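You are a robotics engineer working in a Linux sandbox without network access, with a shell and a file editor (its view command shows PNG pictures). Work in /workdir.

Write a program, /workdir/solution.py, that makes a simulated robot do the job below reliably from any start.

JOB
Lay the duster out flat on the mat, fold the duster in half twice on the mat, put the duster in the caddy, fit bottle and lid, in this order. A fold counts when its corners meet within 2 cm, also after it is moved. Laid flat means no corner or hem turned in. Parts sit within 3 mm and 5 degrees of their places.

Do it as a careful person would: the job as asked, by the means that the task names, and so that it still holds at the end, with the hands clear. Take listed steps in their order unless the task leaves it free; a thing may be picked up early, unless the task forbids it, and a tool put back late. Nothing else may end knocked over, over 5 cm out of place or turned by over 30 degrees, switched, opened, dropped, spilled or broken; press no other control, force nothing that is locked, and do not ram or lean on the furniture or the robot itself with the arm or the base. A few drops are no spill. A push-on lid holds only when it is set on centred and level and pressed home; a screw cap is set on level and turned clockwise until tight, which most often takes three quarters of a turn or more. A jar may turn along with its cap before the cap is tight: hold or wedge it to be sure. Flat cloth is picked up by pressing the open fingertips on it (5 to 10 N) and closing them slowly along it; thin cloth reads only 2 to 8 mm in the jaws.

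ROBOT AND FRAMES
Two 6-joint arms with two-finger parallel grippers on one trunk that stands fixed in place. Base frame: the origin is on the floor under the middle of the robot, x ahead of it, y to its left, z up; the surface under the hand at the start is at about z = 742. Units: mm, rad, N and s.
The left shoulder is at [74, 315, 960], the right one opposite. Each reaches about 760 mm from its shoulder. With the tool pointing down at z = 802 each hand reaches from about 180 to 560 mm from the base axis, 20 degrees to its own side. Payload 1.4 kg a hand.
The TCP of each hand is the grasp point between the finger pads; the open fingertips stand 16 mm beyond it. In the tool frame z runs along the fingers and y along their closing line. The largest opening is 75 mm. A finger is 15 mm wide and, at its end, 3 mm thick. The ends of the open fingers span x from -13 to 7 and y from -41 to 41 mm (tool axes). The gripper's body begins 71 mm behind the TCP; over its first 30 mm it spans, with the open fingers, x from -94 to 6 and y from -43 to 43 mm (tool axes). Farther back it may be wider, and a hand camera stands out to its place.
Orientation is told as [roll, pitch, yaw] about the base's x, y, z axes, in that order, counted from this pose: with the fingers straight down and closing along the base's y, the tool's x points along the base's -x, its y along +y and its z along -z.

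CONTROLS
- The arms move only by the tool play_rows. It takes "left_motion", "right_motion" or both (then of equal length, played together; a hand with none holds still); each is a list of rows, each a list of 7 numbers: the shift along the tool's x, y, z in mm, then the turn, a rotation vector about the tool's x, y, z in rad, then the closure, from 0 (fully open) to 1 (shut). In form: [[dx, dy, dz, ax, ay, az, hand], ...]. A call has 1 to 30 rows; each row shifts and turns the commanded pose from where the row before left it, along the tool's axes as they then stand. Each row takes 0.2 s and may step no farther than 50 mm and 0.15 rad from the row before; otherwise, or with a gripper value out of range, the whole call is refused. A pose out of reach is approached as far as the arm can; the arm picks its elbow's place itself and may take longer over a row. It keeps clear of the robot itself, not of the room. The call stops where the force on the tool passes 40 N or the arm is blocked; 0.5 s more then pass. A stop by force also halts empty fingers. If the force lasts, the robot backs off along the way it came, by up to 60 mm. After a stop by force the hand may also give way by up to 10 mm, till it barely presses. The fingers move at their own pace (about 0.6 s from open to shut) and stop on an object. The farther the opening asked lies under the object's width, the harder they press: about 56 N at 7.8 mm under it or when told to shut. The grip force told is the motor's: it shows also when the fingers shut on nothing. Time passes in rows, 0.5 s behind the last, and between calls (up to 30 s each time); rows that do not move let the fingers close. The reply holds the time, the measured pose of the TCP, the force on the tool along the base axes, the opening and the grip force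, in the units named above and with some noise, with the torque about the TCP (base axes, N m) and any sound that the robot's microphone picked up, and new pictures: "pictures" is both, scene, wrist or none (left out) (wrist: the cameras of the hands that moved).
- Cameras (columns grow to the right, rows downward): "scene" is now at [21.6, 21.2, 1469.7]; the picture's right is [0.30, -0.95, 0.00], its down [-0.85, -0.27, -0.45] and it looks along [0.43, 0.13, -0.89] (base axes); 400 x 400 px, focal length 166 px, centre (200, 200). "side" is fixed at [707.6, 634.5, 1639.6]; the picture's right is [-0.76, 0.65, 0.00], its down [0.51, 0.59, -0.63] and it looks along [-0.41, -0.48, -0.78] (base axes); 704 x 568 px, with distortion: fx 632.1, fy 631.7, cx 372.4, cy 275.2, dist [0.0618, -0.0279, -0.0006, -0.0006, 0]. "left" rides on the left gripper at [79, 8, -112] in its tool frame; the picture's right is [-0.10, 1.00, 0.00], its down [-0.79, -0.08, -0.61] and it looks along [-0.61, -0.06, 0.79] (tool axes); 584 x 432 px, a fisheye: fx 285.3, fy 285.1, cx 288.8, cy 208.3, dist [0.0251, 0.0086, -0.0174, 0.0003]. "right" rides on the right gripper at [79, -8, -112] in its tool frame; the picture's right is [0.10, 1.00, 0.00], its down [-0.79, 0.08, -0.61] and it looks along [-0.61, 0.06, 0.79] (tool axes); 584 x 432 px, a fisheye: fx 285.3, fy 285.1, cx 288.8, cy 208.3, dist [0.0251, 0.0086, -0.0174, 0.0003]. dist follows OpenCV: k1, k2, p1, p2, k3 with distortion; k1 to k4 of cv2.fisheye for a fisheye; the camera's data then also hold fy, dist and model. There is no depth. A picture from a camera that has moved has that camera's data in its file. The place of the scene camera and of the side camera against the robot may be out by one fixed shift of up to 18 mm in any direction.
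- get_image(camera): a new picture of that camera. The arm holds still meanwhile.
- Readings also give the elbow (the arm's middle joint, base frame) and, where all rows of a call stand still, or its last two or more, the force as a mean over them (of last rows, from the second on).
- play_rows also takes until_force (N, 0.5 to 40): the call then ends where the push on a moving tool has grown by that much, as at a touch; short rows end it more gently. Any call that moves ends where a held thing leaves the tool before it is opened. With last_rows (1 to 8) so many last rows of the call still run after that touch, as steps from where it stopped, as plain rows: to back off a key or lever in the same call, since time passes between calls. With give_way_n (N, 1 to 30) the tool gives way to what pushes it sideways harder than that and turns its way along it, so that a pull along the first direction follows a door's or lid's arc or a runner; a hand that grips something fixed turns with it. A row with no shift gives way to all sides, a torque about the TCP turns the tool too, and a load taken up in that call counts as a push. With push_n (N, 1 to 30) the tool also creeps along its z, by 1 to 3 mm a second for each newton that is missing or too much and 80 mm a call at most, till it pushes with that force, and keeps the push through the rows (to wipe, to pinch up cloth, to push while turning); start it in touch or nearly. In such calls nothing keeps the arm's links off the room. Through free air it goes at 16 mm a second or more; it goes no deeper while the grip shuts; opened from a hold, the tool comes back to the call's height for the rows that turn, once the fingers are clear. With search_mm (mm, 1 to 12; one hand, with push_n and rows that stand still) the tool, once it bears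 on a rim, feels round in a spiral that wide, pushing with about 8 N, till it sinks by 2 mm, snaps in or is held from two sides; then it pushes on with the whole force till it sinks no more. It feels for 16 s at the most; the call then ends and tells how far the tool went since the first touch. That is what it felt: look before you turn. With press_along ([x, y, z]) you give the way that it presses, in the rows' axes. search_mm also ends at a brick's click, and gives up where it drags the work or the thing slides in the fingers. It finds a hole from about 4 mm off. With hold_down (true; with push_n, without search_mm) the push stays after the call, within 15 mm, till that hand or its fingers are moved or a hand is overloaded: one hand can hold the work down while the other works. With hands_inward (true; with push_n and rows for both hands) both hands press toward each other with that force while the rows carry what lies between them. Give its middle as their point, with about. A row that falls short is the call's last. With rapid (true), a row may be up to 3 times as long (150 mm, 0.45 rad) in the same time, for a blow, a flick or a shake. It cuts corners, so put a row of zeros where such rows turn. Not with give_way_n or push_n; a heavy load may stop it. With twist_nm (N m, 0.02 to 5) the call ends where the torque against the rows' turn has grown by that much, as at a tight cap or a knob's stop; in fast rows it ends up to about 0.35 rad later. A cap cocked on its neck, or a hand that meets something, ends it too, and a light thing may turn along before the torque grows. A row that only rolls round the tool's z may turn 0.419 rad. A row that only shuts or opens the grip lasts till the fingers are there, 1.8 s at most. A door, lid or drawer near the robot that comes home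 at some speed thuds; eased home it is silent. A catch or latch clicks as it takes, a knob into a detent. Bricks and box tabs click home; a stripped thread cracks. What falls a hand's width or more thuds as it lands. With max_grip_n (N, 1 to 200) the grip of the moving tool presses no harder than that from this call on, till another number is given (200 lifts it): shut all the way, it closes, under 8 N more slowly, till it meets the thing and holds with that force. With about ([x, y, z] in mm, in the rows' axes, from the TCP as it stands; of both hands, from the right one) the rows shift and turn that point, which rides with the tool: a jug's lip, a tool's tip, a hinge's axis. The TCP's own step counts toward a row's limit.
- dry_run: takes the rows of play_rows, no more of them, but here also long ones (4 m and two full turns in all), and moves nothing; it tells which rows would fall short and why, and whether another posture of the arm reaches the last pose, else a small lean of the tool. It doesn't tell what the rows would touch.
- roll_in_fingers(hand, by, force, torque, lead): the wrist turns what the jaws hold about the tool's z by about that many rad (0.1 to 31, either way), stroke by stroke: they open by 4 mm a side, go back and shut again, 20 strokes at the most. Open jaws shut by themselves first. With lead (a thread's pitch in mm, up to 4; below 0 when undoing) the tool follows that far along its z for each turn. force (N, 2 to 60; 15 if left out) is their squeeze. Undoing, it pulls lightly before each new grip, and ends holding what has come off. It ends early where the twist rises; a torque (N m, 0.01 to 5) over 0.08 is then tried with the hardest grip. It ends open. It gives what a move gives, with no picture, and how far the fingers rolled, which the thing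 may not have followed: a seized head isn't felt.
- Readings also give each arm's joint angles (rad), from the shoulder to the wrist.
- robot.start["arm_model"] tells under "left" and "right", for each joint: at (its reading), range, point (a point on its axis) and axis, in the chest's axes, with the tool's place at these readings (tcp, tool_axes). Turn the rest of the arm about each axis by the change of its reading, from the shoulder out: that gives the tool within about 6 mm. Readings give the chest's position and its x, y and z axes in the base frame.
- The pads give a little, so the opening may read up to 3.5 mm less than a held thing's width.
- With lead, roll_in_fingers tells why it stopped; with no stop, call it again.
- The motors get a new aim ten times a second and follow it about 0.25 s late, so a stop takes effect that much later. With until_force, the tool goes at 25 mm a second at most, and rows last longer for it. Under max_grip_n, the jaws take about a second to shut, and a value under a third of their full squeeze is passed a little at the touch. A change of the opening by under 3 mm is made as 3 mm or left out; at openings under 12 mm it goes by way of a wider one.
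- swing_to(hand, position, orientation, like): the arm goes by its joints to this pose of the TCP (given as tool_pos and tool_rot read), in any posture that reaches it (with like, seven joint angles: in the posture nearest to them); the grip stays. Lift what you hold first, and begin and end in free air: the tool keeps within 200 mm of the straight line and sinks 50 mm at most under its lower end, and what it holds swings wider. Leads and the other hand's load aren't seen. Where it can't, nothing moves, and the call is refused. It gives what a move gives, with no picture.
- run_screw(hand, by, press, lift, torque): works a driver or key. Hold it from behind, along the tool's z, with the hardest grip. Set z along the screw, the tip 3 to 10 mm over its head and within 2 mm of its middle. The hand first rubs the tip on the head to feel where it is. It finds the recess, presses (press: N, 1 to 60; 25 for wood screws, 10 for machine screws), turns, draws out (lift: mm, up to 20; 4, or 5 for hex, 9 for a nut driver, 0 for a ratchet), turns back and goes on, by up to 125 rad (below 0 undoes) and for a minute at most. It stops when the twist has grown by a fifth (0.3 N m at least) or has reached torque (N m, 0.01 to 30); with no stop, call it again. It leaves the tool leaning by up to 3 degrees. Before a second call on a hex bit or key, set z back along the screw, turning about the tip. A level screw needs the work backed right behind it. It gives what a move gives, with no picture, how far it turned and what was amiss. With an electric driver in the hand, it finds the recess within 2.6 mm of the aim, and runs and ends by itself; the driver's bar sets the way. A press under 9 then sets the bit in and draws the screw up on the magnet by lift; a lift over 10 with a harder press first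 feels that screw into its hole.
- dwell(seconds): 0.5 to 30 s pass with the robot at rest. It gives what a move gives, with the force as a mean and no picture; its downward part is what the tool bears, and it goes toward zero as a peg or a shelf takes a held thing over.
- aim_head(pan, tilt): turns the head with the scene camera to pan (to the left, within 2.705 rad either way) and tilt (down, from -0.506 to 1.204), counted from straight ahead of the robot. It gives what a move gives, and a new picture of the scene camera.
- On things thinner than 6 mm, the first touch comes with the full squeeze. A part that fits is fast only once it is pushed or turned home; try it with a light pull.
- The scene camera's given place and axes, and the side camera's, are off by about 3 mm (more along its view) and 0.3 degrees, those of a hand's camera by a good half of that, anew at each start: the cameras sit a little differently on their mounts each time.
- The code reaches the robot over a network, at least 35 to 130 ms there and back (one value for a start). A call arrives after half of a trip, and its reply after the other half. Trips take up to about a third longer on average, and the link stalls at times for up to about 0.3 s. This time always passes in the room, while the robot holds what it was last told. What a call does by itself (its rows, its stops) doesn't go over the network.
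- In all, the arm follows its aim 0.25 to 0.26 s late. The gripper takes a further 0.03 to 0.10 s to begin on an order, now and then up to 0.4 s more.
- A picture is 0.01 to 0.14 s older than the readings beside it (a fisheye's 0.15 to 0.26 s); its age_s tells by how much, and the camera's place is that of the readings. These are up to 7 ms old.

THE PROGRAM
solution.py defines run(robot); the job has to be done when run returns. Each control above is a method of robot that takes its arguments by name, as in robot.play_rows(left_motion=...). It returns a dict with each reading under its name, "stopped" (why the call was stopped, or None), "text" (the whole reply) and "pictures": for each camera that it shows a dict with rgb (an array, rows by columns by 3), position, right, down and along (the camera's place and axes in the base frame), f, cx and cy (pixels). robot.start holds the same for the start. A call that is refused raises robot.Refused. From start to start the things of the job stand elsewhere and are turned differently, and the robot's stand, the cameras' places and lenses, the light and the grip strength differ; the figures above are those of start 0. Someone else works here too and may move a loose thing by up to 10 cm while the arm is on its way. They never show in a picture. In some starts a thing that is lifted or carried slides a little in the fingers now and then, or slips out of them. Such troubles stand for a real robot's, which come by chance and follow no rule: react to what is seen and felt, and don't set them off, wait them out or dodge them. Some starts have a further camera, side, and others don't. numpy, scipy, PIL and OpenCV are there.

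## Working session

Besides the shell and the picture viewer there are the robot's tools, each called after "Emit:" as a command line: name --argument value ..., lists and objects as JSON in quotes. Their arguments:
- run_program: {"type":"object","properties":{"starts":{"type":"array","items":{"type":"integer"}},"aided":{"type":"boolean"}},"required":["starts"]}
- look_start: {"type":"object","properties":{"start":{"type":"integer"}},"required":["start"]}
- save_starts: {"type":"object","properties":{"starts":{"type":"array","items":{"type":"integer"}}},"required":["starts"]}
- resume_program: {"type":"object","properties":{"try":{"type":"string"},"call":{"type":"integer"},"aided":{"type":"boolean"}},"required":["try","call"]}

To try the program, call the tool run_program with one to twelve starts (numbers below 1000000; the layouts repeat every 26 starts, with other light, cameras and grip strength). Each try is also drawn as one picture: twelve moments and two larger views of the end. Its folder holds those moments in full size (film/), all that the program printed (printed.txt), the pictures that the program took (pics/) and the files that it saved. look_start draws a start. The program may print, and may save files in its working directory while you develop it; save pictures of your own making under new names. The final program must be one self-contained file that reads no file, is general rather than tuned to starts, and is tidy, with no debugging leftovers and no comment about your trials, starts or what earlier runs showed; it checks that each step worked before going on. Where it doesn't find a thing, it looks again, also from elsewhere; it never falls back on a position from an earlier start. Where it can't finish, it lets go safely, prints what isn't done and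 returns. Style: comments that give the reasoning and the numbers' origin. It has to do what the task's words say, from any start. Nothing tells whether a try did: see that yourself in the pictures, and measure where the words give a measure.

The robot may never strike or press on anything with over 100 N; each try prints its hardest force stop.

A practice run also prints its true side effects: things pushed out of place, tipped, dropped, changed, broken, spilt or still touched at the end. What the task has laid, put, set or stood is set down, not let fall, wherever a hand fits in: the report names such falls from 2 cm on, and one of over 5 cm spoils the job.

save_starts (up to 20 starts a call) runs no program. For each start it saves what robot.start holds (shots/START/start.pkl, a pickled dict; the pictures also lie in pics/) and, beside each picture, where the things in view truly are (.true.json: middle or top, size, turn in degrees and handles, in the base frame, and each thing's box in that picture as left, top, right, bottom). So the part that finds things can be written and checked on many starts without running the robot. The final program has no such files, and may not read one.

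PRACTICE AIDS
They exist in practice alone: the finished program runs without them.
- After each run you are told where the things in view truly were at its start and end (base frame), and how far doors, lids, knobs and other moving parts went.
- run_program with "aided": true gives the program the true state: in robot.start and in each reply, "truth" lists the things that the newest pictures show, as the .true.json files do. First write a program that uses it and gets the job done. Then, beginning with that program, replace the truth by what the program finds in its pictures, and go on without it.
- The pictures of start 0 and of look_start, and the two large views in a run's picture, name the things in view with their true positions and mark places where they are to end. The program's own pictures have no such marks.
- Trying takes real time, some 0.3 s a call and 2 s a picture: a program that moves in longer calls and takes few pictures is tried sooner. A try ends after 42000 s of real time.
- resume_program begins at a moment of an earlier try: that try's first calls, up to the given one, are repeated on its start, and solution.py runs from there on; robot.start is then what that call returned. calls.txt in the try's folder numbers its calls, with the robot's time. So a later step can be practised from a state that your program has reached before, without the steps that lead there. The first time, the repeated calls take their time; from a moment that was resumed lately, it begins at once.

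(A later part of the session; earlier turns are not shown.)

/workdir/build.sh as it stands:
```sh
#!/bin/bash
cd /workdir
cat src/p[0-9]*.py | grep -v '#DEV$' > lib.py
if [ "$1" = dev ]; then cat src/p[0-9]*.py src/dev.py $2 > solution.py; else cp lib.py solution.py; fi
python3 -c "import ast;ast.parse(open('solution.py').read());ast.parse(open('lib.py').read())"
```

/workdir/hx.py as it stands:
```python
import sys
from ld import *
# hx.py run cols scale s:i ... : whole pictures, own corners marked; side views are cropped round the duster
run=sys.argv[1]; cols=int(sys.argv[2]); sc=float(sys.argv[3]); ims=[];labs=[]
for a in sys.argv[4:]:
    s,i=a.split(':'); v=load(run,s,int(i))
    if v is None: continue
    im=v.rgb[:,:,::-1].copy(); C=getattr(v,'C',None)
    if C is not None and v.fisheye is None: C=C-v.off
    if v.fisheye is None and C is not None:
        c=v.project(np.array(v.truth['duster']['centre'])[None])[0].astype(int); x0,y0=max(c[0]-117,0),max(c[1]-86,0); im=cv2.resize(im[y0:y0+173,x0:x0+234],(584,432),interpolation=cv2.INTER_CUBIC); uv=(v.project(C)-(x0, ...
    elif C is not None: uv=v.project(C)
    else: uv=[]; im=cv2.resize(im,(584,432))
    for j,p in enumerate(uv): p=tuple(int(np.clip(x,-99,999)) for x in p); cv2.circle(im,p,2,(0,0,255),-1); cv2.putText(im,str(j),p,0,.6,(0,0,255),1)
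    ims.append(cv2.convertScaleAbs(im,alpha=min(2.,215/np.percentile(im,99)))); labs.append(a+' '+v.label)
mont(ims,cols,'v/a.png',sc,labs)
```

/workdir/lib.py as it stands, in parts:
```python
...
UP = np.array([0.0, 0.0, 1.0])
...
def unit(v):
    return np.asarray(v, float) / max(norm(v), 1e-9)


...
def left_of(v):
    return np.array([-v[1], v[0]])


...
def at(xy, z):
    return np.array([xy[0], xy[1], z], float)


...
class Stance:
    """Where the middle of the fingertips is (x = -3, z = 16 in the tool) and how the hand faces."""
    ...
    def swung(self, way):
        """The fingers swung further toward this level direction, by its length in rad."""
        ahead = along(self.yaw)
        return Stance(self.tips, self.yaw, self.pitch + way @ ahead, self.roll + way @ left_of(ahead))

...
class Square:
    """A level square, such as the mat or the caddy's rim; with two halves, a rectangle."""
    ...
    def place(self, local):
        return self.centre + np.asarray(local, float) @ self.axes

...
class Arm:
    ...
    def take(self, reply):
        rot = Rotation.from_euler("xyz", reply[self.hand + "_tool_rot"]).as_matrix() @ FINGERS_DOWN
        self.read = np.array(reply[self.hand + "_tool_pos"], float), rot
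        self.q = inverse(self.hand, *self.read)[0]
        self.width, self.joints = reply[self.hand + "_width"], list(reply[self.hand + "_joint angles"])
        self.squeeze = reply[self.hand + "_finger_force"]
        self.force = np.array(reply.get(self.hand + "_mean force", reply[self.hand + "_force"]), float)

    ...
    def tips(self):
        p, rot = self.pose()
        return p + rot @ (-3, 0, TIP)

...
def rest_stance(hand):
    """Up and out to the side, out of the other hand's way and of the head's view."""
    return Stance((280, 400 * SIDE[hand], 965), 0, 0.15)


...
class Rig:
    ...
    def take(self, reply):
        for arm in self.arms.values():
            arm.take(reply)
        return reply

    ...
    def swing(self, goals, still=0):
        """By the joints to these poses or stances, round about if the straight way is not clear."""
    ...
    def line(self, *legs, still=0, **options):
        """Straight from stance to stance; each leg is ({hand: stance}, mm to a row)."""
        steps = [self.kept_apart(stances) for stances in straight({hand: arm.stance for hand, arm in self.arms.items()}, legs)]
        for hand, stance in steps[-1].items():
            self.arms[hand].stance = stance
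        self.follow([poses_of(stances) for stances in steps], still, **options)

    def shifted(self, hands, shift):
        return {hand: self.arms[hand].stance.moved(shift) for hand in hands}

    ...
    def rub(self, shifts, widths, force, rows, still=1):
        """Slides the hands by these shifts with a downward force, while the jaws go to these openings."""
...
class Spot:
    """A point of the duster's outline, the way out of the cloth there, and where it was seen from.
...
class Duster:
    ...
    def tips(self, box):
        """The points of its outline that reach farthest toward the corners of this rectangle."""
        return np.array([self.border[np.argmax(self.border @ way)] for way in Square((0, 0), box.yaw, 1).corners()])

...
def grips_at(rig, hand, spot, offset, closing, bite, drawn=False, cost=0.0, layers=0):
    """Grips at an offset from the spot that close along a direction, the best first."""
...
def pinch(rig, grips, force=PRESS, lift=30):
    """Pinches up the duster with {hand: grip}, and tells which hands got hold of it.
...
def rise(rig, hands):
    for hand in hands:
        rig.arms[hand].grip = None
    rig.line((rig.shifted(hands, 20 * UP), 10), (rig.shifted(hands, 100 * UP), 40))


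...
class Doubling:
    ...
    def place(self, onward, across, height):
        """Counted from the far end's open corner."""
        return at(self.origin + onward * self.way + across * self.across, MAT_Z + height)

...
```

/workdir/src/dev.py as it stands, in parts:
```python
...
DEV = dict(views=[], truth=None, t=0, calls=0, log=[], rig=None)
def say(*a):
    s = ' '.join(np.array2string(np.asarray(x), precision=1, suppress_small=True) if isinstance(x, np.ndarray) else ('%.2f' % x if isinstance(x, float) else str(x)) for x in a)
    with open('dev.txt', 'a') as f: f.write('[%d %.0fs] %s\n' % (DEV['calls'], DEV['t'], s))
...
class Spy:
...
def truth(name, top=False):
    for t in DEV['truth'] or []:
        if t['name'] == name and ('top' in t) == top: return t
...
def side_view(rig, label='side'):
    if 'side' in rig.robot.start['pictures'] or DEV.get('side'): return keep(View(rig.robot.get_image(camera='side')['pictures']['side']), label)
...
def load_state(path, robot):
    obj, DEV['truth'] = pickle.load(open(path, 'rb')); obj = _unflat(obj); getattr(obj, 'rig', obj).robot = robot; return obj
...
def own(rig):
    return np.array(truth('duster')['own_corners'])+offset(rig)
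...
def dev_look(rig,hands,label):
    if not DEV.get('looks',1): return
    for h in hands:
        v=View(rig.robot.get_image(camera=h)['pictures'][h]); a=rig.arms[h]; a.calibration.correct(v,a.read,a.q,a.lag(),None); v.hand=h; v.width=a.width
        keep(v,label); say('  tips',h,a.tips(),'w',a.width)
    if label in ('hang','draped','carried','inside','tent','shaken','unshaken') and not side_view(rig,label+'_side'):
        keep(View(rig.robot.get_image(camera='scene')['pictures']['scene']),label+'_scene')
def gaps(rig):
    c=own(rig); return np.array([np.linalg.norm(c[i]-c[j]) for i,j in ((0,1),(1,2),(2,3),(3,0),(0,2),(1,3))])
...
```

```bash
cd /workdir; for r in 044; do grep -h "PK \|VARIANT\|FOLD\|lifted\|STOP\|PRESSED\|SLID" runs/${r}_start50/dev.txt | cut -c1-200; done; python3 hx.py 044 4 0.8 $(for i in $(seq 4 18); do echo 50:$i; done)
```

```text
[0 379s] VARIANT 0 {'cuts': [], 'sides': [], 'bite': 40, 'side': -24, 'rounds': 2}
[2 382s] PK before (short,inward,z) [[-1, -2, 3], [-1, 0, 5], [15, -5, 13]] at [336.2 -70.3 748.2] max 20.64 head 0.38 tips [425.4   4.5 913.9] w 0.00
[9 394s] STOPPED stopped in row 5 (right hand): the held thing left the tool; the commanded pose is now the measured one | 
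[11 397s] lifted [2.4]
[13 397s] PK held (short,inward,z) [[-1, -2, 3], [-1, 0, 4], [29, -18, 9]] at [336.7 -72.1 747. ] max 35.86 head 0.38 tips [424.3  21.6 754.2] w 2.40
[16 411s] PK carried (short,inward,z) [[1, -2, 3], [-1, 3, 4], [42, -14, 3]] at [ 367.7 -221.3  747.5] max 46.11 head -1.61 tips [ 436.  -342.4  757.3] w 2.40
[20 414s] PK after (short,inward,z) [[0, -2, 3], [-2, 3, 4], [39, -17, 5]] at [ 368.5 -220.3  748. ] max 45.63 head -1.57 tips [ 451.1 -337.8  862.7] w 25.50
[24 421s] PRESSED [ 379.8 -279.9  748.4] aim [ 385.1 -279.8  752. ] move [13.8 26.9] F [0.5 0.3 3.3]
[26 421s] PK after (short,inward,z) [[0, -2, 3], [-2, 3, 4], [38, -17, 3]] at [ 368.5 -220.1  747.5] max 44.73 head -1.57 tips [ 379.8 -279.9  748.4] w 0.00
[27 423s] SLID [ 402.4 -251.   749.2] F [-6.3 -1.6  1.6]
[29 423s] PK after (short,inward,z) [[0, -2, 4], [0, 5, 5], [22, -14, 5]] at [ 388.7 -206.6  748.5] max 29.07 head -1.57 tips [ 402.4 -251.   749.2] w 0.00
[32 425s] PK after (short,inward,z) [[0, -1, 4], [0, 6, 5], [22, -14, 3]] at [ 387.2 -206.6  748. ] max 29.80 head -1.57 tips [ 397.  -255.4  823.8] w 0.00
[36 430s] PRESSED [ 400.8 -254.   747.9] aim [ 405.1 -252.8  752. ] move [12.5 12.8] F [-0.1 -0.8  2.5]
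[38 430s] PK after (short,inward,z) [[0, -1, 4], [0, 6, 5], [22, -14, 3]] at [ 387.2 -206.6  748. ] max 29.80 head -1.57 tips [ 400.8 -254.   747.9] w 0.00
[39 432s] SLID [ 423.3 -238.9  750.4] F [-8.  -1.1  3.1]
[41 432s] PK after (short,inward,z) [[0, -2, 3], [0, 23, 6], [14, 4, 3]] at [ 396.7 -204.6  748. ] max 25.18 head -1.57 tips [ 423.3 -238.9  750.4] w 0.00
[44 434s] PK after (short,inward,z) [[0, -1, 3], [0, 23, 3], [9, 2, 5]] at [ 394.5 -203.3  747.8] max 24.00 head -1.57 tips [ 417.3 -242.5  822.5] w 0.00
```

View /workdir/v/a.png

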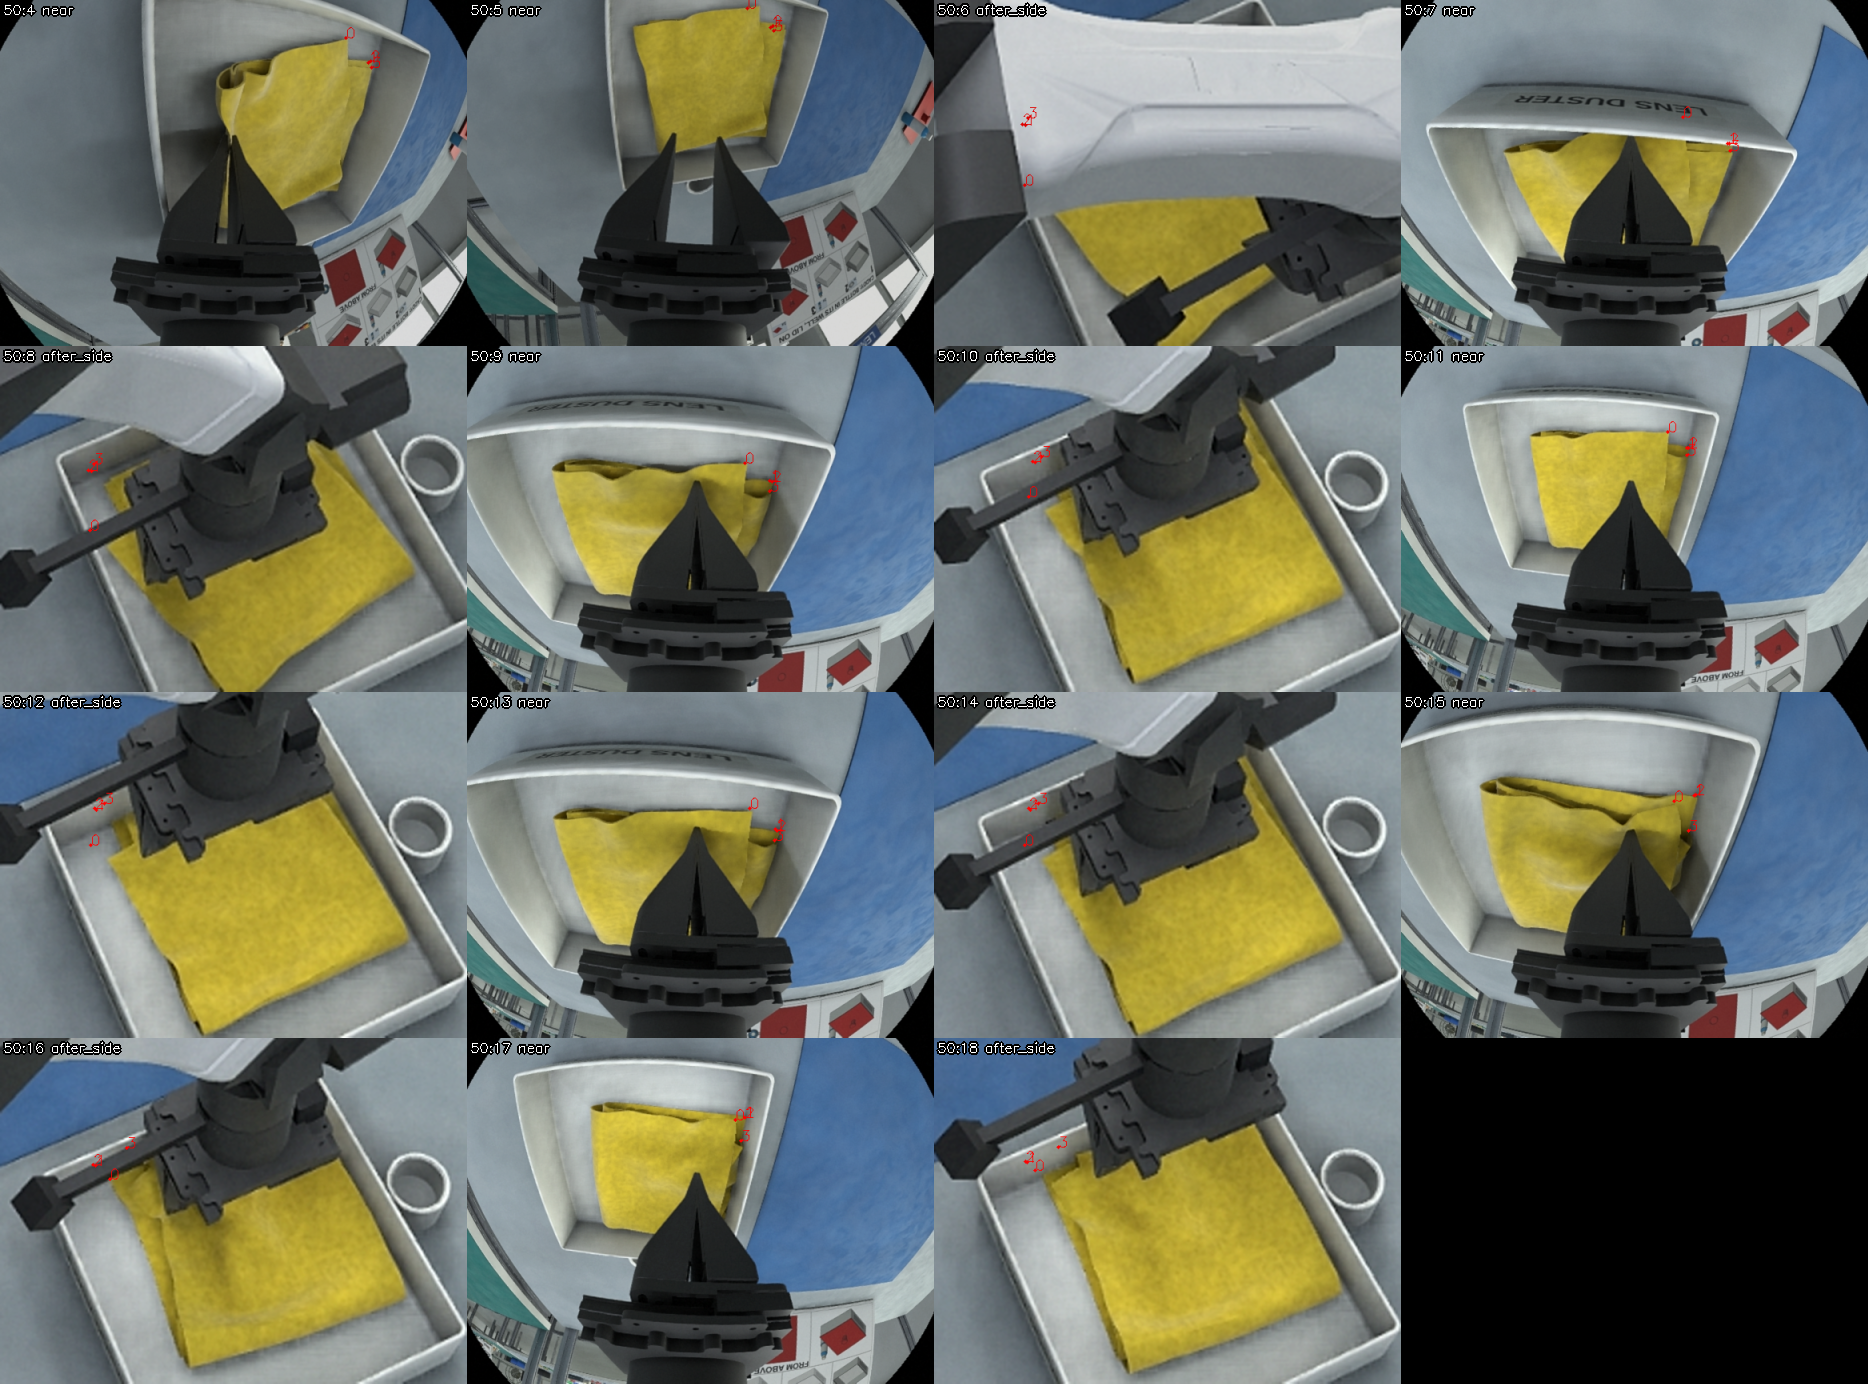

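```bash
cd /workdir; cp e17.py e17b.py; cat > e17.py <<'EOF'
def claim():
    for n in range(99):
        try: os.mkdir('/workdir/q/%d' % n); return n
        except FileExistsError: pass
def pk(rig, label, hands, u, side=True):
    dev_look(rig, hands, 'near')
    if side: side_view(rig, label + '_side')
    c = own(rig)
    if label == 'before': DEV['order'] = np.argsort(c[:, 2])
    d = c[DEV['order']] - c[DEV['order'][0]]
    say('PK', label, '(along,left,z)', np.c_[d[:, :2] @ u, d[:, :2] @ left_of(u), d[:, 2]].round().astype(int).tolist()[1:], 'at', c.mean(0), 'max', gaps(rig).max(), 'open', truth('duster')['lies_open'], 'tips', rig.arms['left'].tips(), 'w', rig.arms['left'].width)
def xfer(rig, packet, V):
    hand = 'left'; out = unit(packet.axes[0] + packet.axes[1])
    pk(rig, 'before', [], out)
    spot = Spot(packet.place(packet.half - 3), out, raised=True)
    bite = V.get('bite', 56)
    if V.get('S'): grips = grips_at(rig, hand, spot, -V['S'] * out, left_of(out), bite)
    else: grips = grips_at(rig, hand, spot, (V.get('clear', 8) - bite / 2) * out, -out, bite, drawn=True, layers=4)
    pinch(rig, {hand: grips[0]}, force=V.get('force', 6), lift=16)
    pk(rig, 'held', [hand], out)
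    st = rig.arms[hand].stance
    def pose(ahead, z, lean=0): return {hand: Stance(at(st.tips[:2] + ahead * out, z), st.yaw).swung(-lean * out)}
    rig.line((pose(25, 810), 16), still=1); pk(rig, 'rising', [hand], out)
    rig.line((pose(10, 900), 18), (pose(-60, 975), 18), still=2); pk(rig, 'hang', [hand], out)
    rig.line((pose(-150, 975), 18), (pose(-130, 935), 14), (pose(-70, 880), 14), still=1); pk(rig, 'touch', [hand], out)
    rig.line((pose(-10, 810), 14), (pose(30, 758), 12), still=1); pk(rig, 'laid', [hand], out)
    rig.rub({hand: at(10 * out, 3)}, {hand: 26}, 0, 3)
    rig.line((rig.shifted([hand], at(20 * out, 10)), 10)); rise(rig, [hand]); pk(rig, 'free', [hand], out)
def run(robot):
    robot = Spy(robot)
    try:
        rig = load_state('/workdir/runs/037_start50/state_2_57.pkl', robot); rig.take(robot.start); DEV['rig'] = rig; DEV['t'] = robot.start['t']; DEV['limit'] = DEV['t']+110
        DEV['side'] = 1; n = claim(); V = VARS[n % len(VARS)]; say('VARIANT', n, V)
        packet = Square((374.7, 24.1), 0.38, (74.1, 73.8))
        rig.swing({'right': rest_stance('right')})
        xfer(rig, packet, V)
    except TimeUp: say('TIME UP')
VARS=[dict(bite=52)]
EOF
rm -rf q; mkdir q; ./build.sh dev e17.py
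```

```text
(no output)
```

Emit:
resume_program --try "037_start50" --call 183 --aided true

```text
start 50: the program ran to its end; ended at 410 s after 28 calls; force stops 0; side effects: none; picture: runs/045_start50/film.png
truly, at the start (base frame, mm): duster middle [447.0, 56.0, 769.0], its own corners [[445.0, 64.0, 746.0], [468.0, -24.0, 743.0], [445.0, 114.0, 778.0], [463.0, 168.0, 743.0]], 19% lying open; mat top [480.0, 50.0, 742.0], turned -90.0 degrees; caddy top [440.0, -295.0, 744.0], turned -90.0 degrees; polish bottle middle [493.0, 309.0, 792.0], turned 132.0 degrees; caddy lid middle [482.0, 474.0, 760.0], turned 161.0 degrees; caddy middle [464.0, -295.0, 767.0], turned -90.0 degrees
truly, at the end (base frame, mm): duster middle [381.0, 41.0, 758.0], its own corners [[358.0, -23.0, 748.0], [378.0, -31.0, 744.0], [356.0, -28.0, 744.0], [357.0, -32.0, 746.0]], 17% lying open; mat top [480.0, 50.0, 742.0], turned -90.0 degrees; caddy top [440.0, -295.0, 744.0], turned -90.0 degrees; polish bottle middle [493.0, 309.0, 792.0], turned 132.0 degrees; caddy lid middle [482.0, 474.0, 760.0], turned 161.0 degrees; caddy middle [464.0, -295.0, 767.0], turned -90.0 degrees; leaflet middle [861.0, 45.0, 873.0], turned -90.0 degrees
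```

```bash
cd /workdir; for r in 045; do grep -h "PK \|VARIANT\|FOLD\|lifted\|STOP\|PINCH" runs/${r}_start50/dev.txt | cut -c1-200; done; python3 hx.py 045 4 0.8 $(for i in $(seq 0 13); do echo 50:$i; done)
```

```text
[0 379s] VARIANT 0 {'bite': 52}
[2 382s] PK before (along,left,z) [[-2, -1, 3], [0, 1, 5], [7, -14, 13]] at [336.2 -70.3 748.2] max 20.64 open 0.27 tips [318.3 140.3 890.2] w 0.00
[7 389s] PINCH left Spot [414.5 116.2 744. ] q 0.00 angle 0.00 own 0 196.71 bite 52 draw -26.00 cost 0.00 yaw -23 pitch -0.00 shift [0. 0. 0.] err [-0.5  1.2  2. ] F [ 2.1 -1.4  9. ]
[9 392s] lifted [2.4]
[11 392s] PK held (along,left,z) [[-2, 0, 4], [2, 5, 4], [11, -6, 11]] at [334.7 -67.6 747.8] max 16.88 open 0.24 tips [397.2  80.1 757.3] w 2.40
[14 394s] PK rising (along,left,z) [[-2, -1, 4], [2, 5, 4], [12, -7, 11]] at [346.2 -46.6 747.8] max 17.49 open 0.23 tips [405.9  97.2 805.7] w 2.40
[17 398s] PK hang (along,left,z) [[1, 21, -3], [-16, 22, 2], [-38, 17, 23]] at [391.5  25.7 789.5] max 47.69 open 0.12 tips [373.6  22.2 971.1] w 2.40
[20 402s] PK touch (along,left,z) [[-5, 22, -1], [-9, 19, 1], [-3, 11, 3]] at [364.  -30.1 744.8] max 22.38 open 0.13 tips [367.3  10.8 874.4] w 2.40
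[23 406s] PK laid (along,left,z) [[-6, 21, 0], [-8, 19, 1], [-1, 22, 4]] at [361.5 -28.3 745.2] max 22.83 open 0.17 tips [408.3 103.  760.7] w 2.40
[28 410s] PK free (along,left,z) [[-6, 21, 0], [-9, 19, 2], [-1, 22, 4]] at [361.7 -28.6 745.5] max 22.20 open 0.17 tips [429.1 126.5 871.7] w 26.20
```

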